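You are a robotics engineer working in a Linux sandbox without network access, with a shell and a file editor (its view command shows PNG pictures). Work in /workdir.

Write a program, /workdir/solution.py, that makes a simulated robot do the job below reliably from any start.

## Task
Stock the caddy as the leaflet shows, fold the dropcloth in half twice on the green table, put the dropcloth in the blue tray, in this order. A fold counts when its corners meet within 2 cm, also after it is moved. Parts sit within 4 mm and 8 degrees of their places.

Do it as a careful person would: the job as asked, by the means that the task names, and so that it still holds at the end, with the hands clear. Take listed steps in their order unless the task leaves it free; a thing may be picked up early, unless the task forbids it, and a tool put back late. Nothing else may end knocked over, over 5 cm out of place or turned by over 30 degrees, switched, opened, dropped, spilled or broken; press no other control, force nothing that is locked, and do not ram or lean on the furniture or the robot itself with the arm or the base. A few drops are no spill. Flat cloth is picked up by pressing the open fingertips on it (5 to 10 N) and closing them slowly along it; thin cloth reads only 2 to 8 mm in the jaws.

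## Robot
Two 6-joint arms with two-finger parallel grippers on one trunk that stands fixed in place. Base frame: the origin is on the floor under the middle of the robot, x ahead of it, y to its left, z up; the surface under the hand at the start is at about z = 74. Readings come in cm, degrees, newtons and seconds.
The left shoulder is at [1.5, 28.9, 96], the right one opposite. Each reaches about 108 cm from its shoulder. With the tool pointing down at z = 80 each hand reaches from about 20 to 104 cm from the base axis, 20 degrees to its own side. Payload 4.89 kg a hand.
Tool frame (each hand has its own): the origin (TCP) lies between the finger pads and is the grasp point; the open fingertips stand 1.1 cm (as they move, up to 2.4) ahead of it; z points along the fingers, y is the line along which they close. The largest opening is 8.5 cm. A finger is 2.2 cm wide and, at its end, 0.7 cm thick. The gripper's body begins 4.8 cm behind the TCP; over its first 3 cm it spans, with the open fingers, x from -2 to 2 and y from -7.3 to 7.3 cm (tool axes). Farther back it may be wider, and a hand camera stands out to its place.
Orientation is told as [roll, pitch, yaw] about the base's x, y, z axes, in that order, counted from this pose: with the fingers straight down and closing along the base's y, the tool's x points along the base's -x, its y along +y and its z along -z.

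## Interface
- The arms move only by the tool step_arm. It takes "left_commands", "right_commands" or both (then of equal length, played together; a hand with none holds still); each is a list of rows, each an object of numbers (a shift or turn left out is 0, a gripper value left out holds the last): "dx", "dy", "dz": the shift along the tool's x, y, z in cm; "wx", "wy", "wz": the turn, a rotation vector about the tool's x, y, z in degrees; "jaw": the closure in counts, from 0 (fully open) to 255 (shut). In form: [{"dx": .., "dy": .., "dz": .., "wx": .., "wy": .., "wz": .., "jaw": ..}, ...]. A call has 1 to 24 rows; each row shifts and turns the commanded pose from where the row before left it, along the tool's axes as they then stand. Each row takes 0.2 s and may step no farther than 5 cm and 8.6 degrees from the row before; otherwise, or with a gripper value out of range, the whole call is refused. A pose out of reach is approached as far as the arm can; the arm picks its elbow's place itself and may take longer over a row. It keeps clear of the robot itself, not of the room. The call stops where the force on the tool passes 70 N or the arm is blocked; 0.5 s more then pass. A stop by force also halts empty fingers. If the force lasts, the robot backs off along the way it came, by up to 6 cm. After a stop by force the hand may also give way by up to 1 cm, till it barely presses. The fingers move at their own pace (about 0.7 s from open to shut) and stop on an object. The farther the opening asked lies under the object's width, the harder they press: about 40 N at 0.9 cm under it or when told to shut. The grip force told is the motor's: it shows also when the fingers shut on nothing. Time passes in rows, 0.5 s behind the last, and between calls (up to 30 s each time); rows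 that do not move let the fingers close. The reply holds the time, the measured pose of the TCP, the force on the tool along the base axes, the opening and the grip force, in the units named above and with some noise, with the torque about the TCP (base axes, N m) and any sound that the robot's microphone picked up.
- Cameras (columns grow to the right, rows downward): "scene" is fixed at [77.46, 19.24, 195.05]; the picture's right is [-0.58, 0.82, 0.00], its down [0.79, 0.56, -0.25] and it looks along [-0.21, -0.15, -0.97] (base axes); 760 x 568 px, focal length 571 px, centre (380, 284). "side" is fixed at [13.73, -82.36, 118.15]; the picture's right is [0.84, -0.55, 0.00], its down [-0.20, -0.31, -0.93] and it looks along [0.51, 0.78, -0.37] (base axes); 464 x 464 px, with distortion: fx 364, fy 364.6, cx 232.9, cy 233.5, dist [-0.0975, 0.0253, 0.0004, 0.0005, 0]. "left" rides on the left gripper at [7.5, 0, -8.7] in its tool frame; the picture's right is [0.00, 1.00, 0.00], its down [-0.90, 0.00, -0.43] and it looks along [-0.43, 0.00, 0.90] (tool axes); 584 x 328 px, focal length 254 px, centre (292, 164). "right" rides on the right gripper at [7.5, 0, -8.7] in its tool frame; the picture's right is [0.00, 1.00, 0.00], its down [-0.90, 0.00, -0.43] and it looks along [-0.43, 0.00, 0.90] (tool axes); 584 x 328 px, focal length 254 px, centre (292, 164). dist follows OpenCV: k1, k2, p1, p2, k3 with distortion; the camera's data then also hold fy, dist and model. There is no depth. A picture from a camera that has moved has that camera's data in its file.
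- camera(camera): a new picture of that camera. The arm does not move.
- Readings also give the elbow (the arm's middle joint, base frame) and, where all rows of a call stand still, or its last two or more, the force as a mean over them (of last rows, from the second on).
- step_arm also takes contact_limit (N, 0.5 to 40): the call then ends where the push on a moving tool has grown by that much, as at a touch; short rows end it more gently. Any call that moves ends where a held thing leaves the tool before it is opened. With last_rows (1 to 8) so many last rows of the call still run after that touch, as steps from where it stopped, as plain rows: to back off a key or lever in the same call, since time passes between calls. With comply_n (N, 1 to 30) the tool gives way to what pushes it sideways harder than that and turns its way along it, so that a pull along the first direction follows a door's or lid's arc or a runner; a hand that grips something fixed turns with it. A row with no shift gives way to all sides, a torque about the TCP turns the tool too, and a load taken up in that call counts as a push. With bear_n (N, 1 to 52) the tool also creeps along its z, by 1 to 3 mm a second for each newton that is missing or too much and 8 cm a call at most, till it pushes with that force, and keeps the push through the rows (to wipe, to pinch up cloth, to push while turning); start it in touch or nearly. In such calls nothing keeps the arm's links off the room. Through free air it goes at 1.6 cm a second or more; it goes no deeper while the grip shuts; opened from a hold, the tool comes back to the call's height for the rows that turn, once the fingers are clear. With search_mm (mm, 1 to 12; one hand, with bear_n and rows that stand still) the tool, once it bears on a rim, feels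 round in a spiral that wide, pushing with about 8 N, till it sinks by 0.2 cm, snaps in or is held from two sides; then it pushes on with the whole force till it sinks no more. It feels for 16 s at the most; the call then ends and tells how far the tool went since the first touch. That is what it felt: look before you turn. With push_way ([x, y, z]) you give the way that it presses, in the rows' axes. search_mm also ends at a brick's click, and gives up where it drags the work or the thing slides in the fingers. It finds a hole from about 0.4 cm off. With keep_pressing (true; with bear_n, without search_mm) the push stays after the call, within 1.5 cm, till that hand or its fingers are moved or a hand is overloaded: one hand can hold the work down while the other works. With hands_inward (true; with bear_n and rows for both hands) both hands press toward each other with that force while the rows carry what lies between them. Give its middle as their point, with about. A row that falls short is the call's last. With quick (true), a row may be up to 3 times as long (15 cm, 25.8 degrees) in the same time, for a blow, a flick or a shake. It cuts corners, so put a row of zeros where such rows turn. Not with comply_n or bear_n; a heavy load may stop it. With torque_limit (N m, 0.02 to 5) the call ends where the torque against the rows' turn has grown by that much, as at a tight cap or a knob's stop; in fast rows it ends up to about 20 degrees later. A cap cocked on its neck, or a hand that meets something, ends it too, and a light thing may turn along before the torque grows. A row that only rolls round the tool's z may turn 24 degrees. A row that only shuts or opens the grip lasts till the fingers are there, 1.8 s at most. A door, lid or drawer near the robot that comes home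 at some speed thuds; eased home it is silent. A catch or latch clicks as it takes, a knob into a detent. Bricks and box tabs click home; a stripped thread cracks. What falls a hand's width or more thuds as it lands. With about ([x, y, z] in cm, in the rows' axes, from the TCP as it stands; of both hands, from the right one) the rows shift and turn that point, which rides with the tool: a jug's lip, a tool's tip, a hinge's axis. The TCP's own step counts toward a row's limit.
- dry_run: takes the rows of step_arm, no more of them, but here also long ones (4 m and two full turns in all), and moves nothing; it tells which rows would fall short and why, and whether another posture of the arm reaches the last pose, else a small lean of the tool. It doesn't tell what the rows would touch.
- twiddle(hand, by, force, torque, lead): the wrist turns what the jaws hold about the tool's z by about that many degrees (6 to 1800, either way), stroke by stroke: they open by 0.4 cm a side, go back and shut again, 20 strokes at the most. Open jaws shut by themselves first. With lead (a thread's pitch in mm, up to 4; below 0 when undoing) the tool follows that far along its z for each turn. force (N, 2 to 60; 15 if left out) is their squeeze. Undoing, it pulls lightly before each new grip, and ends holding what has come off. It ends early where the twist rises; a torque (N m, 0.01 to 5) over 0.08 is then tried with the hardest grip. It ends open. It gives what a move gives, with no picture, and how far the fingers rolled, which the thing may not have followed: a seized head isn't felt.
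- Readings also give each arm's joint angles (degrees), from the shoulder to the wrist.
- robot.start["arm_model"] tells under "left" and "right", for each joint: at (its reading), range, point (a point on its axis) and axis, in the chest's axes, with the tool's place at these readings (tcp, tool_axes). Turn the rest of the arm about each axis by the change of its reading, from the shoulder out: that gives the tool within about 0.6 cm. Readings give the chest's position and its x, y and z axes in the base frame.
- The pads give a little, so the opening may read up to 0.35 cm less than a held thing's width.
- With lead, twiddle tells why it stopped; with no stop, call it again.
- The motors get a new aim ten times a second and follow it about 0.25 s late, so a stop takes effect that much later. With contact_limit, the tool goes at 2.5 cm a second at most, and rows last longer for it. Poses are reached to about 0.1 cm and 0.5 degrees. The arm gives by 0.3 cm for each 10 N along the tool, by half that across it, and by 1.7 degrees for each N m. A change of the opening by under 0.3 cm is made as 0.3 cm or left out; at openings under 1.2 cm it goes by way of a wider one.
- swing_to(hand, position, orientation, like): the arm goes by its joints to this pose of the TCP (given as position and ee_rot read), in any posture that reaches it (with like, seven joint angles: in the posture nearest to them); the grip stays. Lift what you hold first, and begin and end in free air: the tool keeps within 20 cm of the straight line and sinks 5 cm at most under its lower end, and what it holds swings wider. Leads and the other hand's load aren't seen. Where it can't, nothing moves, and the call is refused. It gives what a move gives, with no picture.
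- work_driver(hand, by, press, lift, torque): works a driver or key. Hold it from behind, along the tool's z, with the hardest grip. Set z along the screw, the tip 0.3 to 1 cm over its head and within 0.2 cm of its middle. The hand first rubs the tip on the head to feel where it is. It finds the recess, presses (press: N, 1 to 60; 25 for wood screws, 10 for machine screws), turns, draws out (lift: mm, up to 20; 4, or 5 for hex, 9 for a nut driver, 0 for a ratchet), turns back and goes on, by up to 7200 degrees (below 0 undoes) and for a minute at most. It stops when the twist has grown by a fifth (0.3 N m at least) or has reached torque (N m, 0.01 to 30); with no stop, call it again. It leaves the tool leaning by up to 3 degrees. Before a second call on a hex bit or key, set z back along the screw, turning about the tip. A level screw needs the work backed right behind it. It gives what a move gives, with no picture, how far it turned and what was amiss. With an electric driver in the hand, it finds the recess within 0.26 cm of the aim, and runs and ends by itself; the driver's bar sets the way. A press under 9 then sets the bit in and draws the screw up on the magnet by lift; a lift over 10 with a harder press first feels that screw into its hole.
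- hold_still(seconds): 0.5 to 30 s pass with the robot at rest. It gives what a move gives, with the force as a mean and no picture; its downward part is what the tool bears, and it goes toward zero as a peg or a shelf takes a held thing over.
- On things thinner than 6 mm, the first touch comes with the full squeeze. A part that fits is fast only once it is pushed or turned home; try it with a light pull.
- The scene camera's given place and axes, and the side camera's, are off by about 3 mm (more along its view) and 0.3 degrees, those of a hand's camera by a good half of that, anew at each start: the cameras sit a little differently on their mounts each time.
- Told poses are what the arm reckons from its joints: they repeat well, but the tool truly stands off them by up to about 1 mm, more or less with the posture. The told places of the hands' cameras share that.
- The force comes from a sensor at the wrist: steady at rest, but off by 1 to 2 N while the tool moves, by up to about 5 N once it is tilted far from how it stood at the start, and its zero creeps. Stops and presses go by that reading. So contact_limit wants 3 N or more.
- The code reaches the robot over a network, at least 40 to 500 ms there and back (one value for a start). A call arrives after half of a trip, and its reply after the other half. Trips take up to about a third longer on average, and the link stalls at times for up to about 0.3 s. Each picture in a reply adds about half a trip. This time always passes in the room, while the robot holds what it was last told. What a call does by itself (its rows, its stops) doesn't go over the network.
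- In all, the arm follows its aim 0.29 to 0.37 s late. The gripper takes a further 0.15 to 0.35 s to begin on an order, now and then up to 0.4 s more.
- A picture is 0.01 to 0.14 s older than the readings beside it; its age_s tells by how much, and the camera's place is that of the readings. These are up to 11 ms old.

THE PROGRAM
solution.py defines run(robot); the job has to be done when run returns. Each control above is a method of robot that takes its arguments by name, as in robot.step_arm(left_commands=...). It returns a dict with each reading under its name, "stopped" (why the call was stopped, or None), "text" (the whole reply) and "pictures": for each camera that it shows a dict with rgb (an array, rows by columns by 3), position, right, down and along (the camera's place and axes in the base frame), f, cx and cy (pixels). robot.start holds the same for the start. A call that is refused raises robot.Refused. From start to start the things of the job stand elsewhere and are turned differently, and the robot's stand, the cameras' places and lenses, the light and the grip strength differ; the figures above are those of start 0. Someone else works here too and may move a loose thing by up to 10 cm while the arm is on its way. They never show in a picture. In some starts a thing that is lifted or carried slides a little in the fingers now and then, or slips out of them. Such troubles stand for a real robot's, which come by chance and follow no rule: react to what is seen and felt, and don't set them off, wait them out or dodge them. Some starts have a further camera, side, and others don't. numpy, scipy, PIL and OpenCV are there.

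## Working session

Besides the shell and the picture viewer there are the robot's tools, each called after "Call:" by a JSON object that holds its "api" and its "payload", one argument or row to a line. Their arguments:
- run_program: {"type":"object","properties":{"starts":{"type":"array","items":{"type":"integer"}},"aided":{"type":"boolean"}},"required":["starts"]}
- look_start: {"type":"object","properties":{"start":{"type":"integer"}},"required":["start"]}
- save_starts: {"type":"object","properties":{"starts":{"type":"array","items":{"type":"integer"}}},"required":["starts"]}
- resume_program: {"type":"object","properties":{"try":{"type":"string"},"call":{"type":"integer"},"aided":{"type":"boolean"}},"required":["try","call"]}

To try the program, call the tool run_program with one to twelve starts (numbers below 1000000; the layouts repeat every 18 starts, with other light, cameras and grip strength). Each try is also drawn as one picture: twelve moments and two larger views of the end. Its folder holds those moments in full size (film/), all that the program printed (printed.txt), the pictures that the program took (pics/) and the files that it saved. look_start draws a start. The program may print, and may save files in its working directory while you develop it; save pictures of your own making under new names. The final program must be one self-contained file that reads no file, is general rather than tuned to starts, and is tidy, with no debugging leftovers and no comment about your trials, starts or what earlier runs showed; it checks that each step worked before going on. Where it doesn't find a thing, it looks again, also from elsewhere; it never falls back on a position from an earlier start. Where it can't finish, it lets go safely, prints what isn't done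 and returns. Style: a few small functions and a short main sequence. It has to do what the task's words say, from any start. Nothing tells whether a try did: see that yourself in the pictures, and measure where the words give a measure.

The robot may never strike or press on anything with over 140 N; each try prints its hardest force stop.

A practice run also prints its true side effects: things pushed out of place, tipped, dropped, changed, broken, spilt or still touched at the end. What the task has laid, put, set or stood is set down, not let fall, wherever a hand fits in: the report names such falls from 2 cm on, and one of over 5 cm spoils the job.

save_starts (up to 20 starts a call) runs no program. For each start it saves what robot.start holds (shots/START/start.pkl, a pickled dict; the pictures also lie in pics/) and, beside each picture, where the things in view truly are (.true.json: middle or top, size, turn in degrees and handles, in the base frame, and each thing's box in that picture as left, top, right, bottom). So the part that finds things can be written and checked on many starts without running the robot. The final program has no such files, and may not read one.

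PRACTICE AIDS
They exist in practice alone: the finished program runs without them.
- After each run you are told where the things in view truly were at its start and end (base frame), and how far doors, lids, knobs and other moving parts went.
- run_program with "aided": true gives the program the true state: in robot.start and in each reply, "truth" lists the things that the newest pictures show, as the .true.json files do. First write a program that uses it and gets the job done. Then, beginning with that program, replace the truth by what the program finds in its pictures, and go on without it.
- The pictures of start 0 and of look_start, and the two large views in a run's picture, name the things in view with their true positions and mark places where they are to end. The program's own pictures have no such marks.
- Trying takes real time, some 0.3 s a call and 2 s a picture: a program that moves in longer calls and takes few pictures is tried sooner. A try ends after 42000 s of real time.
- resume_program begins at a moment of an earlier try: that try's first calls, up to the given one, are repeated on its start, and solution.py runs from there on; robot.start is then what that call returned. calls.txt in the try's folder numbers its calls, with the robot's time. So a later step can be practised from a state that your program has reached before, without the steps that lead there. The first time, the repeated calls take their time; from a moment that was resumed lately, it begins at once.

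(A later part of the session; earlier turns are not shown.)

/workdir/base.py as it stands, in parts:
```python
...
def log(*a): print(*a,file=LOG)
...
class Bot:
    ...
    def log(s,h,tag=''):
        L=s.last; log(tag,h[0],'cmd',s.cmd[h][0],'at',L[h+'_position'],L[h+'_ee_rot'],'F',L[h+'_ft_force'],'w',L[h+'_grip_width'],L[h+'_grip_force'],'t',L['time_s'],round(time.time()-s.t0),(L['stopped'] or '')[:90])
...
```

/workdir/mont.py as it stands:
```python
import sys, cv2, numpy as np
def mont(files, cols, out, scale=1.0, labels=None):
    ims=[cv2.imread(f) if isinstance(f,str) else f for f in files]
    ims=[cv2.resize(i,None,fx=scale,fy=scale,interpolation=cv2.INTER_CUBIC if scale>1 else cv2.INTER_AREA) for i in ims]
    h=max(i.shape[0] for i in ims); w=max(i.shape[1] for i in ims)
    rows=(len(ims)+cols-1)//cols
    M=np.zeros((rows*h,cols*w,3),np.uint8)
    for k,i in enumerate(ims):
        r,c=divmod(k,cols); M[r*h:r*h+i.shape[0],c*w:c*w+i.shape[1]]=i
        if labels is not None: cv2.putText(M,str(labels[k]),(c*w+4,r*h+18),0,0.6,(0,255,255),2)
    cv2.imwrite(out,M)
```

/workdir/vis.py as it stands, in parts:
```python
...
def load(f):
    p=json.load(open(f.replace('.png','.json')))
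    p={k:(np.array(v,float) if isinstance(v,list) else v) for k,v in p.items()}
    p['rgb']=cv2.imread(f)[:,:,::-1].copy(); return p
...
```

Call:
{"api": "run_program", "payload": {
  "starts": [18,19,20,21,22,23,24,25,26,27,28,29],
  "aided": true
}}

```text
start 18: the program crashed; ended at 0 s after 0 calls; force stops 0; side effects: none; picture: runs/007_start18/film.png
truly, at the start (base frame, cm): sage sample pot middle [59.9, -31.9, 76.9], turned -70.0 degrees; brick sample pot middle [48.3, -10.2, 76.9], turned 37.0 degrees; slate sample pot middle [58.0, -43.5, 76.9], turned -97.0 degrees; trim sample pot middle [60.4, -16.9, 76.9], turned -137.0 degrees; mini roller sleeve middle [73.2, -24.8, 79.0], turned -162.0 degrees; mini roller sleeve middle [66.7, -29.7, 79.0], turned 116.0 degrees; painter tape roll middle [73.8, -6.6, 75.8], turned 66.0 degrees; wall filler bottle middle [74.0, -31.1, 79.0], turned -97.0 degrees; sanding block middle [69.6, -43.8, 77.3], turned -82.0 degrees; dropcloth middle [63.3, 17.7, 76.4], its own corners [[59.6, 22.5, 74.1], [62.1, 4.3, 76.0], [65.2, 19.8, 81.4], [68.7, 32.1, 74.1]], 18% lying open; blue tray top [59.7, 51.0, 74.4], turned -71.0 degrees; leaflet middle [90.2, -25.0, 97.3], turned -90.0 degrees; paint caddy middle [44.0, -28.0, 77.0], turned -90.0 degrees
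truly, at the end (base frame, cm): sage sample pot middle [59.9, -31.9, 76.9], turned -70.0 degrees; brick sample pot middle [48.3, -10.2, 76.9], turned 37.0 degrees; slate sample pot middle [58.0, -43.5, 76.9], turned -97.0 degrees; trim sample pot middle [60.4, -16.9, 76.9], turned -137.0 degrees; mini roller sleeve middle [73.2, -24.8, 79.0], turned -162.0 degrees; mini roller sleeve middle [66.7, -29.7, 79.0], turned 116.0 degrees; painter tape roll middle [73.8, -6.6, 75.8], turned 66.0 degrees; wall filler bottle middle [74.0, -31.1, 79.0], turned -97.0 degrees; sanding block middle [69.6, -43.8, 77.3], turned -82.0 degrees; dropcloth middle [63.3, 17.7, 76.4], its own corners [[59.6, 22.5, 74.1], [62.1, 4.3, 76.0], [65.2, 19.8, 81.4], [68.7, 32.1, 74.1]], 18% lying open; blue tray top [59.7, 51.0, 74.4], turned -71.0 degrees; leaflet middle [90.2, -25.0, 97.3], turned -90.0 degrees; paint caddy middle [44.0, -28.0, 77.0], turned -90.0 degrees
Traceback (most recent call last):
  File "solution.py", line 121, in run
    b=Bot(robot); tx,ty=table_of(robot); h='right'; c=V(tx-21.5,ty-43); cx,cy=c; N=[0]
                  ^^^^^
TypeError: cannot unpack non-iterable NoneType object

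start 19: the program ran to its end; ended at 300 s after 128 calls; force stops 0; side effects: none; picture: runs/007_start19/film.png
truly, at the start (base frame, cm): sage sample pot middle [69.3, -24.1, 76.9], turned -86.0 degrees; brick sample pot middle [68.1, -12.9, 76.9], turned -115.0 degrees; slate sample pot middle [62.1, -40.6, 76.9], turned 175.0 degrees; trim sample pot middle [54.9, 2.7, 76.9], turned 17.0 degrees; mini roller sleeve middle [75.9, -20.7, 79.0], turned 54.0 degrees; mini roller sleeve middle [82.8, -26.9, 79.0], turned 124.0 degrees; painter tape roll middle [79.8, -11.1, 75.8], turned 84.0 degrees; wall filler bottle middle [68.6, -35.6, 79.0], turned 122.0 degrees; sanding block middle [83.3, -37.2, 77.3], turned -59.0 degrees; dropcloth middle [62.2, 21.6, 76.6], its own corners [[56.7, 23.7, 74.1], [67.2, 9.8, 77.1], [59.6, 19.9, 81.2], [57.9, 36.1, 74.1]], 17% lying open; green table top [75.5, 20.0, 74.0], turned -90.0 degrees; blue tray top [74.7, 66.7, 74.4], turned -86.0 degrees; paint caddy middle [54.0, -23.0, 77.0], turned -90.0 degrees; leaflet middle [100.2, -20.0, 97.3], turned -90.0 degrees
truly, at the end (base frame, cm): sage sample pot middle [48.7, -13.7, 78.3], turned -87.0 degrees; brick sample pot middle [48.7, -20.0, 78.3], turned -107.0 degrees; slate sample pot middle [49.3, -26.3, 77.8], turned -146.0 degrees; trim sample pot middle [49.4, -32.7, 77.8], turned 17.0 degrees; mini roller sleeve middle [60.4, -13.2, 79.9], turned 51.0 degrees; mini roller sleeve middle [54.8, -13.3, 79.9], turned 130.0 degrees; painter tape roll middle [57.9, -23.2, 76.7], turned 82.0 degrees; wall filler bottle middle [57.9, -23.2, 79.9], turned 121.0 degrees; sanding block middle [57.7, -33.2, 78.2], turned -89.0 degrees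; dropcloth middle [62.2, 21.6, 76.6], its own corners [[56.7, 23.7, 74.1], [67.2, 9.8, 77.1], [59.6, 19.9, 81.2], [57.9, 36.1, 74.1]], 17% lying open; green table top [75.5, 20.0, 74.0], turned -90.0 degrees; blue tray top [74.7, 66.7, 74.4], turned -86.0 degrees; paint caddy middle [53.8, -23.1, 77.0], turned -89.0 degrees

start 20: the program ran to its end; ended at 214 s after 122 calls; force stops 0; side effects: none; picture: runs/007_start20/film.png
truly, at the start (base frame, cm): sage sample pot middle [47.9, -30.3, 76.9], turned -136.0 degrees; brick sample pot middle [49.2, -11.1, 76.9], turned 178.0 degrees; slate sample pot middle [50.1, -38.1, 76.9], turned 96.0 degrees; trim sample pot middle [47.9, -18.2, 76.9], turned -13.0 degrees; mini roller sleeve middle [58.2, -12.5, 79.0], turned -138.0 degrees; mini roller sleeve middle [44.1, 4.2, 79.0], turned 161.0 degrees; painter tape roll middle [63.4, 0.7, 75.8], turned 41.0 degrees; wall filler bottle middle [64.7, -21.7, 79.0], turned -90.0 degrees; sanding block middle [65.2, -38.6, 77.3], turned 66.0 degrees; dropcloth middle [41.0, 19.3, 76.4], its own corners [[37.4, 23.8, 74.1], [37.7, 7.0, 76.5], [43.6, 22.1, 81.9], [46.9, 33.7, 74.1]], 17% lying open; green table top [55.5, 20.0, 74.0], turned -90.0 degrees; blue tray top [51.0, 58.6, 74.4], turned -110.0 degrees; leaflet middle [79.4, -19.5, 97.3], turned -90.0 degrees; paint caddy middle [34.0, -23.0, 77.0], turned -90.0 degrees
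truly, at the end (base frame, cm): sage sample pot middle [29.5, -13.3, 77.8], turned -146.0 degrees; brick sample pot middle [29.5, -19.9, 77.8], turned 138.0 degrees; slate sample pot middle [29.4, -26.2, 77.8], turned 96.0 degrees; trim sample pot middle [29.4, -32.6, 77.8], turned -11.0 degrees; mini roller sleeve middle [40.9, -13.3, 79.9], turned -137.0 degrees; mini roller sleeve middle [35.0, -13.3, 79.9], turned 161.0 degrees; painter tape roll middle [38.1, -23.0, 76.7], turned 41.0 degrees; wall filler bottle middle [38.0, -23.1, 79.9], turned -90.0 degrees; sanding block middle [37.7, -33.0, 78.2], turned 90.0 degrees; dropcloth middle [41.0, 19.3, 76.4], its own corners [[37.4, 23.8, 74.1], [37.7, 7.0, 76.5], [43.6, 22.1, 81.9], [46.9, 33.7, 74.1]], 17% lying open; green table top [55.5, 20.0, 74.0], turned -90.0 degrees; blue tray top [51.0, 58.6, 74.4], turned -110.0 degrees; paint caddy middle [34.0, -23.0, 77.0], turned -90.0 degrees; blue tray middle [51.0, 58.6, 76.0], turned -110.0 degrees; leaflet middle [79.4, -19.5, 97.3], turned -90.0 degrees

start 21: the program ran to its end; ended at 237 s after 127 calls; force stops 0; side effects: none; picture: runs/007_start21/film.png
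truly, at the start (base frame, cm): sage sample pot middle [43.9, -10.0, 76.9], turned -172.0 degrees; brick sample pot middle [51.7, -8.0, 76.9], turned 162.0 degrees; slate sample pot middle [51.2, -50.6, 76.9], turned -97.0 degrees; trim sample pot middle [55.5, -19.9, 76.9], turned -89.0 degrees; mini roller sleeve middle [67.9, -4.2, 79.0], turned 74.0 degrees; mini roller sleeve middle [63.5, -38.8, 79.0], turned 173.0 degrees; painter tape roll middle [66.4, -25.4, 75.8], turned 130.0 degrees; wall filler bottle middle [51.9, -42.7, 79.0], turned 169.0 degrees; sanding block middle [61.1, -45.8, 77.3], turned 67.0 degrees; dropcloth middle [45.1, 10.8, 76.8], its own corners [[39.8, 13.1, 74.1], [50.9, -0.1, 77.1], [41.6, 10.3, 80.8], [40.5, 24.3, 74.1]], 15% lying open; green table top [60.5, 10.0, 74.0], turned -90.0 degrees; blue tray top [57.8, 43.5, 74.4], turned -95.0 degrees; paint caddy middle [39.0, -33.0, 77.0], turned -90.0 degrees; leaflet middle [85.2, -30.0, 97.3], turned -90.0 degrees; blue tray middle [57.8, 43.5, 76.0], turned -95.0 degrees
truly, at the end (base frame, cm): sage sample pot middle [34.3, -23.7, 77.8], turned -171.0 degrees; brick sample pot middle [34.3, -30.2, 77.8], turned 162.0 degrees; slate sample pot middle [34.4, -36.5, 77.8], turned -97.0 degrees; trim sample pot middle [34.4, -42.9, 77.8], turned -88.0 degrees; mini roller sleeve middle [45.6, -23.5, 79.9], turned 75.0 degrees; mini roller sleeve middle [39.6, -23.5, 79.9], turned 167.0 degrees; painter tape roll middle [42.8, -33.3, 76.7], turned 129.0 degrees; wall filler bottle middle [42.9, -33.2, 79.9], turned 170.0 degrees; sanding block middle [42.8, -43.3, 78.2], turned 91.0 degrees; dropcloth middle [45.1, 10.8, 76.8], its own corners [[39.8, 13.1, 74.1], [50.9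, -0.1, 77.1], [41.6, 10.3, 80.8], [40.5, 24.3, 74.1]], 15% lying open; green table top [60.5, 10.0, 74.0], turned -90.0 degrees; blue tray top [57.8, 43.5, 74.4], turned -95.0 degrees; paint caddy middle [38.9, -33.3, 77.0], turned -89.0 degrees; blue tray middle [57.8, 43.5, 76.0], turned -95.0 degrees

start 22: the program ran to its end; ended at 228 s after 122 calls; force stops 0; side effects: tk slate on the floor; tk grit on the floor; picture: runs/007_start22/film.png
truly, at the start (base frame, cm): sage sample pot middle [55.9, -41.2, 76.9], turned 38.0 degrees; brick sample pot middle [55.1, -27.1, 76.9], turned -128.0 degrees; slate sample pot middle [45.4, -47.2, 76.9], turned -136.0 degrees; trim sample pot middle [50.7, -0.5, 77.0], turned 97.0 degrees; mini roller sleeve middle [53.3, -18.8, 79.0], turned 82.0 degrees; mini roller sleeve middle [65.1, -37.8, 79.0], turned 99.0 degrees; painter tape roll middle [69.2, -6.0, 75.8], turned 137.0 degrees; wall filler bottle middle [71.3, -24.0, 79.0], turned -5.0 degrees; sanding block middle [72.5, -36.1, 77.3], turned -26.0 degrees; dropcloth middle [54.5, 12.5, 76.6], its own corners [[50.1, 16.3, 74.1], [51.8, 0.8, 74.0], [51.4, 13.8, 81.2], [55.1, 27.3, 74.1]], 15% lying open; green table top [60.5, 15.0, 74.0], turned -90.0 degrees; blue tray top [52.3, 53.8, 74.4], turned -92.0 degrees; leaflet middle [85.6, -24.9, 97.3], turned -90.0 degrees
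truly, at the end (base frame, cm): sage sample pot middle [34.4, -18.4, 77.8], turned 38.0 degrees; brick sample pot middle [34.4, -24.8, 77.8], turned -128.0 degrees; slate sample pot middle [46.2, -39.3, 2.2], turned -179.0 degrees; trim sample pot middle [34.4, -37.6, 77.8], turned 98.0 degrees; mini roller sleeve middle [45.7, -18.2, 79.9], turned 82.0 degrees; mini roller sleeve middle [64.8, -37.5, 79.0], turned 99.0 degrees; painter tape roll middle [42.9, -27.9, 76.7], turned 143.0 degrees; wall filler bottle middle [42.9, -28.0, 79.9], turned -5.0 degrees; sanding block middle [72.0, -30.5, 1.2], turned -176.0 degrees; dropcloth middle [54.6, 12.5, 76.6], its own corners [[50.1, 16.3, 74.1], [51.7, 0.8, 74.1], [51.4, 13.9, 81.2], [55.1, 27.3, 74.1]], 15% lying open; green table top [60.5, 15.0, 74.0], turned -90.0 degrees; blue tray top [52.3, 53.8, 74.4], turned -92.0 degrees; paint caddy middle [39.0, -27.9, 77.0], turned -90.0 degrees; blue tray middle [52.3, 53.8, 76.0], turned -92.0 degrees

start 23: the program ran to its end; ended at 213 s after 132 calls; force stops 0; side effects: none; picture: runs/007_start23/film.png
truly, at the start (base frame, cm): sage sample pot middle [54.3, -43.7, 76.9], turned -60.0 degrees; brick sample pot middle [49.9, -19.4, 76.9], turned -24.0 degrees; slate sample pot middle [54.1, -52.4, 76.9], turned -120.0 degrees; trim sample pot middle [54.1, -32.0, 76.9], turned -66.0 degrees; mini roller sleeve middle [61.5, -49.2, 79.0], turned -62.0 degrees; mini roller sleeve middle [71.8, -45.0, 79.0], turned -177.0 degrees; painter tape roll middle [65.8, -6.6, 75.8], turned 95.0 degrees; wall filler bottle middle [63.8, -35.5, 79.0], turned -98.0 degrees; sanding block middle [63.4, -54.8, 77.3], turned -92.0 degrees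; dropcloth middle [51.5, 9.8, 76.6], its own corners [[45.7, 11.3, 74.1], [58.4, -1.3, 76.8], [50.4, 14.7, 81.8], [47.2, 24.0, 74.1]], 17% lying open; green table top [60.5, 5.0, 74.0], turned -90.0 degrees; blue tray top [48.2, 49.1, 74.4], turned -101.0 degrees; paint caddy middle [39.0, -38.0, 77.0], turned -90.0 degrees; leaflet middle [85.2, -35.0, 97.3], turned -90.0 degrees
truly, at the end (base frame, cm): sage sample pot middle [34.5, -28.4, 77.8], turned -60.0 degrees; brick sample pot middle [34.4, -34.8, 77.8], turned -24.0 degrees; slate sample pot middle [34.4, -41.1, 77.8], turned -119.0 degrees; trim sample pot middle [34.4, -47.6, 77.8], turned -65.0 degrees; mini roller sleeve middle [45.8, -28.1, 79.9], turned -62.0 degrees; mini roller sleeve middle [40.0, -28.1, 79.9], turned -177.0 degrees; painter tape roll middle [43.0, -37.8, 76.7], turned 95.0 degrees; wall filler bottle middle [43.0, -38.0, 79.9], turned -98.0 degrees; sanding block middle [42.8, -47.8, 78.2], turned -89.0 degrees; dropcloth middle [51.5, 9.8, 76.6], its own corners [[45.7, 11.3, 74.1], [58.4, -1.3, 76.8], [50.4, 14.7, 81.8], [47.2, 24.0, 74.1]], 17% lying open; green table top [60.5, 5.0, 74.0], turned -90.0 degrees; blue tray top [48.2, 49.1, 74.4], turned -101.0 degrees

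start 24: the program ran to its end; ended at 220 s after 121 calls; force stops 0; side effects: none; picture: runs/007_start24/film.png
truly, at the start (base frame, cm): sage sample pot middle [79.0, -34.2, 76.9], turned -96.0 degrees; brick sample pot middle [78.4, -3.1, 76.9], turned -39.0 degrees; slate sample pot middle [68.2, -28.5, 76.9], turned 62.0 degrees; trim sample pot middle [81.2, -13.3, 76.9], turned 123.0 degrees; mini roller sleeve middle [69.1, -48.4, 79.0], turned -9.0 degrees; mini roller sleeve middle [67.7, -38.9, 79.0], turned 109.0 degrees; painter tape roll middle [80.8, -24.0, 75.8], turned 99.0 degrees; wall filler bottle middle [86.0, -41.2, 79.0], turned -22.0 degrees; sanding block middle [77.9, -47.1, 77.3], turned -83.0 degrees; dropcloth middle [64.2, 5.4, 76.4], its own corners [[59.7, 8.9, 74.1], [66.9, -7.5, 76.5], [63.9, 8.5, 82.3], [66.5, 20.8, 74.1]], 17% lying open; green table top [75.5, 10.0, 74.0], turned -90.0 degrees; blue tray top [72.7, 48.2, 74.4], turned -84.0 degrees; paint caddy middle [54.0, -33.0, 77.0], turned -90.0 degrees; leaflet middle [100.2, -30.0, 97.3], turned -90.0 degrees
truly, at the end (base frame, cm): sage sample pot middle [49.4, -23.4, 77.8], turned -96.0 degrees; brick sample pot middle [49.3, -29.8, 77.8], turned -40.0 degrees; slate sample pot middle [49.3, -36.2, 77.8], turned 62.0 degrees; trim sample pot middle [49.5, -42.6, 77.8], turned 123.0 degrees; mini roller sleeve middle [60.8, -23.2, 79.9], turned -9.0 degrees; mini roller sleeve middle [55.0, -23.2, 79.9], turned 109.0 degrees; painter tape roll middle [58.0, -32.9, 76.7], turned 79.0 degrees; wall filler bottle middle [58.1, -33.1, 79.9], turned -22.0 degrees; sanding block middle [57.8, -43.1, 78.2], turned -90.0 degrees; dropcloth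 middle [64.2, 5.4, 76.4], its own corners [[59.7, 8.9, 74.1], [66.9, -7.5, 76.5], [63.9, 8.5, 82.3], [66.5, 20.8, 74.1]], 17% lying open; green table top [75.5, 10.0, 74.0], turned -90.0 degrees; blue tray top [72.7, 48.2, 74.4], turned -84.0 degrees; paint caddy middle [54.0, -33.0, 77.0], turned -90.0 degrees; blue tray middle [72.7, 48.2, 76.0], turned -84.0 degrees

start 25: the program ran to its end; ended at 244 s after 126 calls; force stops 0; side effects: none; picture: runs/007_start25/film.png
truly, at the start (base frame, cm): sage sample pot middle [53.9, -34.7, 76.9], turned -87.0 degrees; brick sample pot middle [47.2, -5.5, 76.9], turned 149.0 degrees; slate sample pot middle [69.9, -31.8, 76.9], turned 130.0 degrees; trim sample pot middle [60.9, -41.5, 76.9], turned -78.0 degrees; mini roller sleeve middle [62.0, -32.3, 79.0], turned -13.0 degrees; mini roller sleeve middle [56.8, -49.6, 79.0], turned 111.0 degrees; painter tape roll middle [70.4, -16.1, 75.8], turned 178.0 degrees; wall filler bottle middle [54.9, -23.3, 79.0], turned 124.0 degrees; sanding block middle [69.8, -45.7, 77.3], turned -129.0 degrees; dropcloth middle [48.6, 9.1, 76.5], its own corners [[45.1, 13.0, 74.1], [47.5, -2.9, 77.7], [48.6, 14.0, 80.9], [53.8, 24.7, 74.1]], 16% lying open; green table top [60.5, 10.0, 74.0], turned -90.0 degrees; blue tray top [48.4, 49.4, 74.4], turned -73.0 degrees; leaflet middle [84.4, -30.8, 97.3], turned -90.0 degrees; paint caddy middle [39.0, -33.0, 77.0], turned -90.0 degrees; blue tray middle [48.4, 49.4, 76.0], turned -73.0 degrees
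truly, at the end (base frame, cm): sage sample pot middle [34.5, -23.5, 77.8], turned -90.0 degrees; brick sample pot middle [34.4, -29.9, 77.8], turned 148.0 degrees; slate sample pot middle [34.1, -36.1, 77.8], turned 132.0 degrees; trim sample pot middle [33.3, -42.7, 78.3], turned -87.0 degrees; mini roller sleeve middle [46.0, -23.7, 79.9], turned -17.0 degrees; mini roller sleeve middle [40.2, -23.4, 79.9], turned 108.0 degrees; painter tape roll middle [68.3, -16.2, 75.8], turned 179.0 degrees; wall filler bottle middle [42.8, -33.4, 79.9], turned 122.0 degrees; sanding block middle [42.1, -43.4, 78.2], turned -92.0 degrees; dropcloth middle [48.6, 9.1, 76.5], its own corners [[45.1, 13.0, 74.1], [47.6, -3.1, 77.6], [48.6, 14.0, 80.9], [53.8, 24.7, 74.1]], 16% lying open; green table top [60.5, 10.0, 74.0], turned -90.0 degrees; blue tray top [48.4, 49.4, 74.4], turned -73.0 degrees; paint caddy middle [38.7, -33.2, 77.0], turned -92.0 degrees; blue tray middle [48.4, 49.4, 76.0], turned -73.0 degrees; leaflet middle [84.4, -30.8, 97.3], turned -90.0 degrees

start 26: the program ran to its end; ended at 206 s after 121 calls; force stops 0; side effects: none; picture: runs/007_start26/film.png
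truly, at the start (base frame, cm): sage sample pot middle [63.4, -37.1, 76.9], turned -67.0 degrees; brick sample pot middle [77.5, -9.2, 76.9], turned -4.0 degrees; slate sample pot middle [65.3, -47.1, 76.9], turned 88.0 degrees; trim sample pot middle [62.7, -20.7, 76.9], turned -111.0 degrees; mini roller sleeve middle [66.2, -13.8, 79.0], turned -23.0 degrees; mini roller sleeve middle [78.0, -41.0, 79.0], turned 105.0 degrees; painter tape roll middle [77.5, -27.7, 75.8], turned 72.0 degrees; wall filler bottle middle [71.2, -39.6, 79.0], turned 113.0 degrees; sanding block middle [78.0, -48.0, 77.3], turned -96.0 degrees; dropcloth middle [64.4, 9.6, 76.4], its own corners [[58.7, 11.6, 74.1], [70.2, -2.4, 76.2], [65.1, 10.1, 82.3], [61.6, 25.0, 74.1]], 18% lying open; green table top [70.5, 10.0, 74.0], turned -90.0 degrees; blue tray top [63.5, 52.2, 74.4], turned -113.0 degrees; paint caddy middle [49.0, -33.0, 77.0], turned -90.0 degrees; leaflet middle [95.2, -30.0, 97.3], turned -90.0 degrees
truly, at the end (base frame, cm): sage sample pot middle [44.3, -23.3, 77.8], turned -67.0 degrees; brick sample pot middle [44.3, -29.8, 77.8], turned -4.0 degrees; slate sample pot middle [44.4, -36.2, 77.8], turned 88.0 degrees; trim sample pot middle [44.4, -42.7, 77.8], turned -111.0 degrees; mini roller sleeve middle [55.8, -23.1, 79.9], turned -22.0 degrees; mini roller sleeve middle [50.1, -23.2, 79.9], turned 105.0 degrees; painter tape roll middle [53.0, -33.0, 76.7], turned 71.0 degrees; wall filler bottle middle [53.0, -33.0, 79.9], turned 113.0 degrees; sanding block middle [52.8, -43.0, 78.2], turned -90.0 degrees; dropcloth middle [64.4, 9.6, 76.4], its own corners [[58.7, 11.6, 74.1], [70.2, -2.4, 76.2], [65.1, 10.1, 82.3], [61.6, 25.0, 74.1]], 18%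 lying open; green table top [70.5, 10.0, 74.0], turned -90.0 degrees; blue tray top [63.5, 52.2, 74.4], turned -113.0 degrees; paint caddy middle [49.0, -33.0, 77.0], turned -90.0 degrees; blue tray middle [63.5, 52.2, 76.0], turned -113.0 degrees

start 27: the program ran to its end; ended at 270 s after 124 calls; force stops 0; side effects: none; picture: runs/007_start27/film.png
truly, at the start (base frame, cm): sage sample pot middle [63.8, -44.5, 76.9], turned -82.0 degrees; brick sample pot middle [62.7, -25.7, 76.9], turned -73.0 degrees; slate sample pot middle [77.9, -40.7, 76.9], turned -144.0 degrees; trim sample pot middle [62.5, -36.9, 76.9], turned -89.0 degrees; mini roller sleeve middle [56.3, -20.1, 79.0], turned -177.0 degrees; mini roller sleeve middle [71.1, -41.9, 79.0], turned 88.0 degrees; painter tape roll middle [75.5, -26.8, 75.8], turned 81.0 degrees; wall filler bottle middle [64.8, -53.0, 79.0], turned -131.0 degrees; sanding block middle [80.3, -51.9, 77.3], turned -87.0 degrees; dropcloth middle [57.1, 9.7, 76.6], its own corners [[53.9, 14.6, 74.1], [57.0, -3.5, 75.8], [60.6, 13.6, 81.4], [60.2, 24.0, 74.1]], 16% lying open; green table top [70.5, 5.0, 74.0], turned -90.0 degrees; blue tray top [56.4, 42.5, 74.4], turned -79.0 degrees; paint caddy middle [49.0, -38.0, 77.0], turned -90.0 degrees; leaflet middle [95.2, -35.0, 97.3], turned -90.0 degrees
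truly, at the end (base frame, cm): sage sample pot middle [61.8, -52.5, 76.9], turned -79.0 degrees; brick sample pot middle [44.1, -34.8, 77.8], turned -73.0 degrees; slate sample pot middle [43.8, -41.3, 78.3], turned -132.0 degrees; trim sample pot middle [44.2, -47.6, 77.8], turned -89.0 degrees; mini roller sleeve middle [55.8, -28.4, 79.9], turned -177.0 degrees; mini roller sleeve middle [50.0, -28.3, 79.9], turned 88.0 degrees; painter tape roll middle [52.9, -38.1, 76.7], turned 81.0 degrees; wall filler bottle middle [52.9, -38.2, 79.9], turned -131.0 degrees; sanding block middle [52.5, -48.2, 78.2], turned -90.0 degrees; dropcloth middle [57.1, 9.7, 76.6], its own corners [[53.9, 14.6, 74.1], [57.0, -3.5, 75.8], [60.6, 13.6, 81.4], [60.2, 24.0, 74.1]], 16% lying open; green table top [70.5, 5.0, 74.0], turned -90.0 degrees; blue tray top [56.4, 42.5, 74.4], turned -79.0 degrees; paint caddy middle [48.8, -38.1, 77.0], turned -91.0 degrees; blue tray middle [56.4, 42.5, 76.0], turned -79.0 degrees

start 28: the program ran to its end; ended at 261 s after 125 calls; force stops 0; side effects: none; picture: runs/007_start28/film.png
truly, at the start (base frame, cm): sage sample pot middle [83.5, -36.1, 76.9], turned 153.0 degrees; brick sample pot middle [68.6, -10.1, 76.9], turned -163.0 degrees; slate sample pot middle [71.2, -48.7, 76.9], turned -86.0 degrees; trim sample pot middle [67.7, -24.3, 76.9], turned 96.0 degrees; mini roller sleeve middle [81.5, -26.4, 79.0], turned -78.0 degrees; mini roller sleeve middle [70.7, -42.5, 79.0], turned -163.0 degrees; painter tape roll middle [80.5, -14.7, 75.8], turned -16.0 degrees; wall filler bottle middle [86.0, -42.9, 79.0], turned -107.0 degrees; sanding block middle [78.7, -55.6, 77.3], turned -99.0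 degrees; dropcloth middle [62.7, 3.1, 76.7], its own corners [[57.6, 5.8, 74.1], [66.3, -9.1, 77.0], [58.5, 1.2, 80.3], [58.3, 16.8, 74.1]], 15% lying open; green table top [75.5, 5.0, 74.0], turned -90.0 degrees; blue tray top [62.4, 39.1, 74.4], turned -73.0 degrees; paint caddy middle [54.0, -38.0, 77.0], turned -90.0 degrees; leaflet middle [100.2, -35.0, 97.3], turned -90.0 degrees
truly, at the end (base frame, cm): sage sample pot middle [49.5, -27.8, 77.8], turned 153.0 degrees; brick sample pot middle [49.2, -34.4, 77.8], turned -166.0 degrees; slate sample pot middle [49.2, -40.8, 77.8], turned -86.0 degrees; trim sample pot middle [49.2, -47.2, 77.8], turned 97.0 degrees; mini roller sleeve middle [60.9, -27.8, 79.9], turned -76.0 degrees; mini roller sleeve middle [55.0, -27.7, 79.9], turned -123.0 degrees; painter tape roll middle [57.8, -37.6, 76.7], turned -15.0 degrees; wall filler bottle middle [57.8, -37.5, 79.9], turned -108.0 degrees; sanding block middle [57.4, -47.6, 78.2], turned -91.0 degrees; dropcloth middle [62.7, 3.1, 76.7], its own corners [[57.6, 5.8, 74.1], [66.4, -9.1, 77.0], [58.5, 1.2, 80.3], [58.3, 16.8, 74.1]], 15% lying open; green table top [75.5, 5.0, 74.0], turned -90.0 degrees; blue tray top [62.4, 39.1, 74.4], turned -73.0 degrees; paint caddy middle [53.8, -37.6, 77.0], turned -91.0 degrees; blue tray middle [62.4, 39.1, 76.0], turned -73.0 degrees

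start 29: the program ran to its end; ended at 234 s after 121 calls; force stops 0; side effects: none; picture: runs/007_start29/film.png
truly, at the start (base frame, cm): sage sample pot middle [70.1, -3.0, 76.9], turned 97.0 degrees; brick sample pot middle [53.9, -14.8, 76.9], turned 37.0 degrees; slate sample pot middle [52.1, -50.8, 76.9], turned 92.0 degrees; trim sample pot middle [62.6, -26.1, 76.9], turned -107.0 degrees; mini roller sleeve middle [58.3, -34.5, 79.0], turned 91.0 degrees; mini roller sleeve middle [72.8, -41.5, 79.0], turned 77.0 degrees; painter tape roll middle [68.0, -13.8, 75.8], turned 154.0 degrees; wall filler bottle middle [71.4, -27.3, 79.0], turned -36.0 degrees; sanding block middle [64.8, -43.9, 77.3], turned -35.0 degrees; dropcloth middle [56.8, 16.4, 76.3], its own corners [[50.5, 17.3, 74.1], [64.1, 4.7, 75.8], [55.6, 21.1, 80.0], [51.7, 30.9, 74.1]], 19% lying open; green table top [65.5, 10.0, 74.0], turned -90.0 degrees; blue tray top [63.3, 49.6, 74.4], turned -89.0 degrees; leaflet middle [90.2, -30.0, 97.3], turned -90.0 degrees; paint caddy middle [44.0, -33.0, 77.0], turned -90.0 degrees
truly, at the end (base frame, cm): sage sample pot middle [61.1, -2.4, 76.9], turned 101.0 degrees; brick sample pot middle [39.4, -29.8, 77.8], turned 27.0 degrees; slate sample pot middle [39.4, -36.2, 77.8], turned 122.0 degrees; trim sample pot middle [39.3, -42.6, 77.8], turned -107.0 degrees; mini roller sleeve middle [50.8, -23.3, 79.9], turned 91.0 degrees; mini roller sleeve middle [45.0, -23.2, 79.9], turned 77.0 degrees; painter tape roll middle [47.9, -32.9, 76.7], turned 169.0 degrees; wall filler bottle middle [48.1, -33.0, 79.9], turned -36.0 degrees; sanding block middle [47.8, -43.0, 78.2], turned -90.0 degrees; dropcloth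 middle [56.8, 16.4, 76.3], its own corners [[50.5, 17.3, 74.1], [64.1, 4.7, 75.8], [55.6, 21.1, 80.0], [51.7, 30.9, 74.1]], 19% lying open; green table top [65.5, 10.0, 74.0], turned -90.0 degrees; blue tray top [63.3, 49.6, 74.4], turned -89.0 degrees; paint caddy middle [44.0, -33.0, 77.0], turned -90.0 degrees; blue tray middle [63.3, 49.6, 76.0], turned -89.0 degrees
```

```bash
cd /workdir
for s in 19 20 21 22 23 24 25 26 27 28 29; do echo == $s; python3 - $s <<'E'
import sys,re
L=open(f'runs/007_start{sys.argv[1]}/log.txt').read().split('\n')
out=''
for l in L:
    if l.startswith('PLAN'): out+='\n'+l.split()[1][:5]+' cl'+re.search(r'clear (\S+)',l)[1]
    elif l.startswith('MOVED'): out+=' MOVED'
    elif l.startswith(('descend','carry','hover')) and 'stopped' in l: out+=' ['+l.split()[0]+' '+l.split('hand): ')[-1][:25]+']'
    elif l.startswith(('grip','carry')): out+=' w'+re.search(r' w (\S+ \S+)',l)[1]
    elif 'foot z' in l: out+=' z'+l.split()[-1]
    elif l.startswith('RESULT'): out+=' R'+' '.join(l.split()[2:])
print('\n'.join(x for x in out.split('\n') if x.count(' z')>1 or '[' in x.split(' R')[0] or 'MOVED' in x or ' R' not in x or float(re.search(r'cl(\S+)',x)[1])<0.9 if x))
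E
done
```

```text
== 19
paint cl5.35 w1.22 43.4 w1.22 42.5 z76.51 z76.07 R[-0.4 0.1] 76.7 0 83.0
wall cl2.91 w3.49 24.8 w3.49 25.2 z76.51 z74.87 R[-0.5 0.1] 79.9 0 122.0
mini cl3.19 w3.49 33.6 w3.49 33.1 z80.02 z74.96 R[-0.8 0.2] 79.9 0 52.0
mini cl4.2 w3.49 33.1 w3.49 33.3 z79.94 z74.89 R[-0.7 0.1] 79.9 0 123.0
sage cl2.54 w4.48 25.2 w4.48 24.7 z77.07 z76.78 R[-1. -0.4] 78.3 54 -87.0
brick cl2.54 w4.45 25.7 w4.45 25.3 z77.1 z76.49 R[-0.7 -0.3] 78.3 52 -107.0
slate cl2.11 w4.48 25.5 w4.48 25.2 z77.16 z75.16 R[-0.1 -0.1] 77.8 0 -146.0
trim cl6.67 w4.48 25.8 w4.48 25.6 z76.95 z74.99 R[ 0. -0.1] 77.8 0 17.0
== 20
paint cl2.09 w1.23 20.7 w1.23 20.9 z76.58 z75.31 R[0. 0.2] 76.7 0 41.0
trim cl2.54 w4.44 15.9 w4.44 15.7 z76.18 z75.81 R[0. 0.] 77.8 0 -11.0
== 21
paint cl4.07 w1.24 22.3 w1.24 22.2 z76.45 z75.88 R[ 0.2 -0.1] 76.7 0 128.0
mini cl4.12 w3.4 17.2 w3.4 17.3 z80.01 z74.87 R[0.4 0. ] 79.9 0 75.0
mini cl7.64 w3.47 22.8 w3.47 22.4 z75.58 z74.63 R[-0.4 -0.3] 79.9 0 167.0
sage cl3.63 w4.44 17.4 w4.44 17.2 z77.13 z74.98 R[-0.1 -0.3] 77.8 0 -171.0
brick cl3.87 w4.49 22.3 w4.49 22.7 z77.08 z74.95 R[-0.1 -0.4] 77.8 0 162.0
slate cl1.99 w4.44 16.7 w4.44 17.4 z77.11 z74.99 R[ 0. -0.3] 77.8 0 -97.0
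trim cl2.54 w4.49 21.9 w4.49 22.5 z77.08 z74.95 R[ 0. -0.3] 77.8 0 -88.0
== 22
sandi cl-0.51 [descend the force on the tool cha] w2.49 32.2 w2.49 32.0 z86.31 z86.31
paint cl1.83 w1.23 19.9 w1.21 32.9 z76.58 z75.53
wall cl1.3 w3.48 24.1 w3.48 24.7 z74.85
mini cl2.75 w3.43 28.9 w3.43 28.9 z74.89
mini cl5.21 [descend the force on the tool cha] w2.79 1.7 w2.84 0.1 z74.39
sage cl5.84 w4.49 25.6 w4.49 25.7 z74.9
brick cl2.54 w4.49 28.0 w4.49 28.4 z75.03
slate cl1.99 [descend the force on the tool cha] w3.92 1.3 w3.85 0.1 z74.55
== 23
paint cl4.55 w1.24 21.4 w1.24 21.1 z76.47 z75.27 R[0. 0.2] 76.7 0 95.0
== 24
paint cl1.2 w1.25 17.7 w1.25 17.3 z76.43 z75.39 R[0. 0.1] 76.7 0 79.0
== 25
paint cl1.54 w1.24 20.5 [carry the held thing left the t] z74.58
slate cl2.12 w4.5 26.5 w4.5 28.0 z75.17 z75.06 R[-0.4 0.5] 77.8 0 132.0
trim cl5.94 w4.43 27.1 w4.43 27.2 z77.16 z76.74 R[-1.1 -0.1] 78.3 52 -87.0
== 26
sandi cl0.83 w2.48 19.1 w2.48 19.2 z74.85 R[ 0. -0.05] 78.2 0 -90.0
paint cl3.19 w1.24 24.9 w1.24 24.6 z76.51 z75.44 R[0. 0.] 76.7 0 71.0
== 27
paint cl2.87 w1.22 34.1 w1.22 33.7 z76.39 z75.34 R[0.1 0.2] 76.7 0 81.0
sage cl1.5 w3.78 0.0 w3.78 0.0 z74.68
brick cl2.54 w4.48 33.0 w4.48 33.2 z76.94 z75.06 R[-0.6 0.2] 77.8 0 -73.0
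slate cl3.72 w4.48 33.3 w4.48 32.9 z77.08 z76.7 R[-0.7 -0.1] 78.3 52 -132.0
trim cl2.54 w4.48 33.1 w4.48 32.9 z76.88 z74.97 R[-0.2 0. ] 77.8 0 -89.0
== 28
paint cl4.79 w1.24 21.3 w1.24 34.8 z76.39 z75.29 R[ 0. -0.1] 76.7 0 -13.0
sage cl3.24 w4.44 20.7 w4.44 20.3 z76.84 z74.92 R[0.1 0.6] 77.8 0 153.0
brick cl5.95 w4.48 20.9 w4.48 20.6 z77.03 z74.93 R[-0.2 0.4] 77.8 0 -166.0
slate cl5.94 w4.48 20.6 w4.48 20.9 z77.06 z74.95 R[-0.2 0.4] 77.8 0 -86.0
trim cl2.54 w4.44 21.0 w4.44 20.9 z77.02 z74.98 R[-0.2 0.4] 77.8 0 97.0
== 29
paint cl2.16 w1.24 22.7 w1.24 22.0 z76.44 z75.3 R[-0.1 0.1] 76.7 0 169.0
sage cl5.96 w3.81 0.2 w3.81 0.1 z74.66
```

```bash
cd /workdir; grep -A12 "PLAN painter" runs/007_start25/log.txt | cut -c1-210 | head -6; echo; grep -A8 "PLAN sanding" runs/007_start22/log.txt | cut -c1-210 | head -7;  grep -A4 "PLAN slate" runs/007_start22/log.txt | cut -c1-170; ls runs/007_start23/*.pkl | tail -6; python3 -c "
from mont import *
import pickle,glob
def S(s,t,i=0): return pickle.load(open(sorted(glob.glob(f'runs/007_start{s}/snap*_{t}.pkl'))[i],'rb'))
for s,t in[(27,'hover_sage'),(27,'grip_sage'),(29,'hover_sage'),(29,'grip_sage'),(22,'hover_slate'),(22,'grip_slate')]:
    print(s,t,[(x['centre'],x['tilt']) for x in S(s,t)['truth'] if x['name'].startswith(t.split('_')[1])])
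L=[(23,'grip8.5'),(23,'grip5'),(23,'grip2.5'),(23,'gripside'),(27,'hover_sage'),(27,'grip_sage'),(23,'grip_painter'),(23,'held_painter'),(23,'held_sanding'),(23,'held_wall'),(23,'held_mini'),(23,'held_brick')]
mont([S(*a)['pic']['rgb'][:,:,::-1] for a in L],3,'v/a.png',1.1,L)
"
```

```text
PLAN painter [ 70.4 -16.1] clear 1.54 [ 69.64 -20.43  78.37] [  0.   0. -10.]
hover r cmd [ 69.64 -20.43  89.5 ] at [69.65, -20.44, 89.54] [-0.2, 0.1, -10.0] F [0.3, -0.1, -0.4] w 2.57 0.1 t 44.9 152 
descend r cmd [ 69.64 -20.43  78.37] at [69.62, -20.42, 78.48] [-0.2, 0.1, -10.0] F [0.2, 0.0, 0.4] w 2.57 0.0 t 50.2 167 
grip r cmd [ 69.64 -20.43  78.37] at [69.62, -20.42, 78.48] [-0.2, 0.1, -10.0] F [-0.1, -0.4, 1.0] w 1.24 20.5 t 51.7 174 
SHORT right [ 43.   -37.4   81.57] [ 67.46 -20.38  89.48] : [[1.0, 0.0, 0.0002], [0.0, 1.0, 0.0], [-0.0002, 0.0, 1.0]]
stopped in row 7 (right hand): the held thing left the tool; the commanded pose is now the measured one

PLAN sanding [ 72.5 -36.1] clear -0.51 [ 70.65 -39.89  80.7 ] [  0. -30.  64.]
hover r cmd [ 68.43 -44.45  89.5 ] at [68.45, -44.37, 89.49] [0.0, -29.8, 64.3] F [0.0, -0.5, 0.4] w 3.92 0.1 t 26.3 83 
descend r cmd [ 70.42 -40.11  81.33] at [70.42, -40.11, 81.33] [-0.1, -29.9, 64.3] F [-1.8, 0.1, 1.0] w 3.87 0.1 t 31.8 101 stopped in row 21 (right hand): the force on the tool changed by as much as was asked;
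grip r cmd [ 70.42 -40.11  81.33] at [70.44, -40.24, 81.37] [-0.1, -30.0, 64.3] F [0.4, 0.5, 3.0] w 2.49 32.2 t 34.8 113 
SHORT right [ 38.59 -37.95  84.5 ] [ 38.85 -38.    93.  ] : [[1.0, -0.0001, -0.0001], [0.0001, 1.0, 0.0001], [0.0001, -0.0001, 1.0]]
carry r cmd [ 38.85 -38.    93.  ] at [38.85, -38.0, 93.0] [0.1, -29.8, 0.0] F [1.2, -0.8, -0.4] w 2.49 32.0 t 39.3 134 
SHORT right [ 38.69 -37.97  85.98] [ 38.76 -38.01  93.01] : [[1.0, 0.0, 0.0], [0.0, 1.0, 0.0], [0.0, 0.0, 1.0]]
PLAN slate [ 45.4 -47.2] clear 1.99 [ 45.4  -47.2   79.84] [0. 0. 0.]
hover r cmd [ 45.4 -47.2  89.5] at [45.42, -47.2, 89.5] [0.0, 0.2, 0.1] F [-0.4, 0.5, 0.2] w 5.96 0.1 t 188.6 650 
SHORT right [ 45.4  -47.2   79.84] [ 45.45 -47.17  82.49] [0.0, 1.0, 0.0], [-0.0001, 0.0, 1.0]]
stopped in row 17 (right hand): the force on the tool changed by as much as was asked; the commanded pose now lies on the row's line, as far along as the tool got
descend r cmd [ 45.45 -47.17  82.49] at [45.45, -47.17, 82.49] [-0.1, 0.1, 0.1] F [0.3, 0.8, 2.0] w 5.96 0.8 t 193.1 661 stopped in row 17 (right hand): the force on the 
runs/007_start23/snap047_final.pkl
runs/007_start23/snap048_grip8.5.pkl
runs/007_start23/snap049_grip5.pkl
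runs/007_start23/snap050_grip2.5.pkl
runs/007_start23/snap051_grip0.pkl
runs/007_start23/snap052_gripside.pkl
27 hover_sage [([63.8, -44.5, 76.9], 0)]
27 grip_sage [([61.8, -52.5, 76.9], 0)]
29 hover_sage [([70.1, -3.0, 76.9], 0)]
29 grip_sage [([61.1, -2.4, 76.9], 0)]
22 hover_slate []
22 grip_slate [([45.7, -47.7, 76.9], 1)]
```

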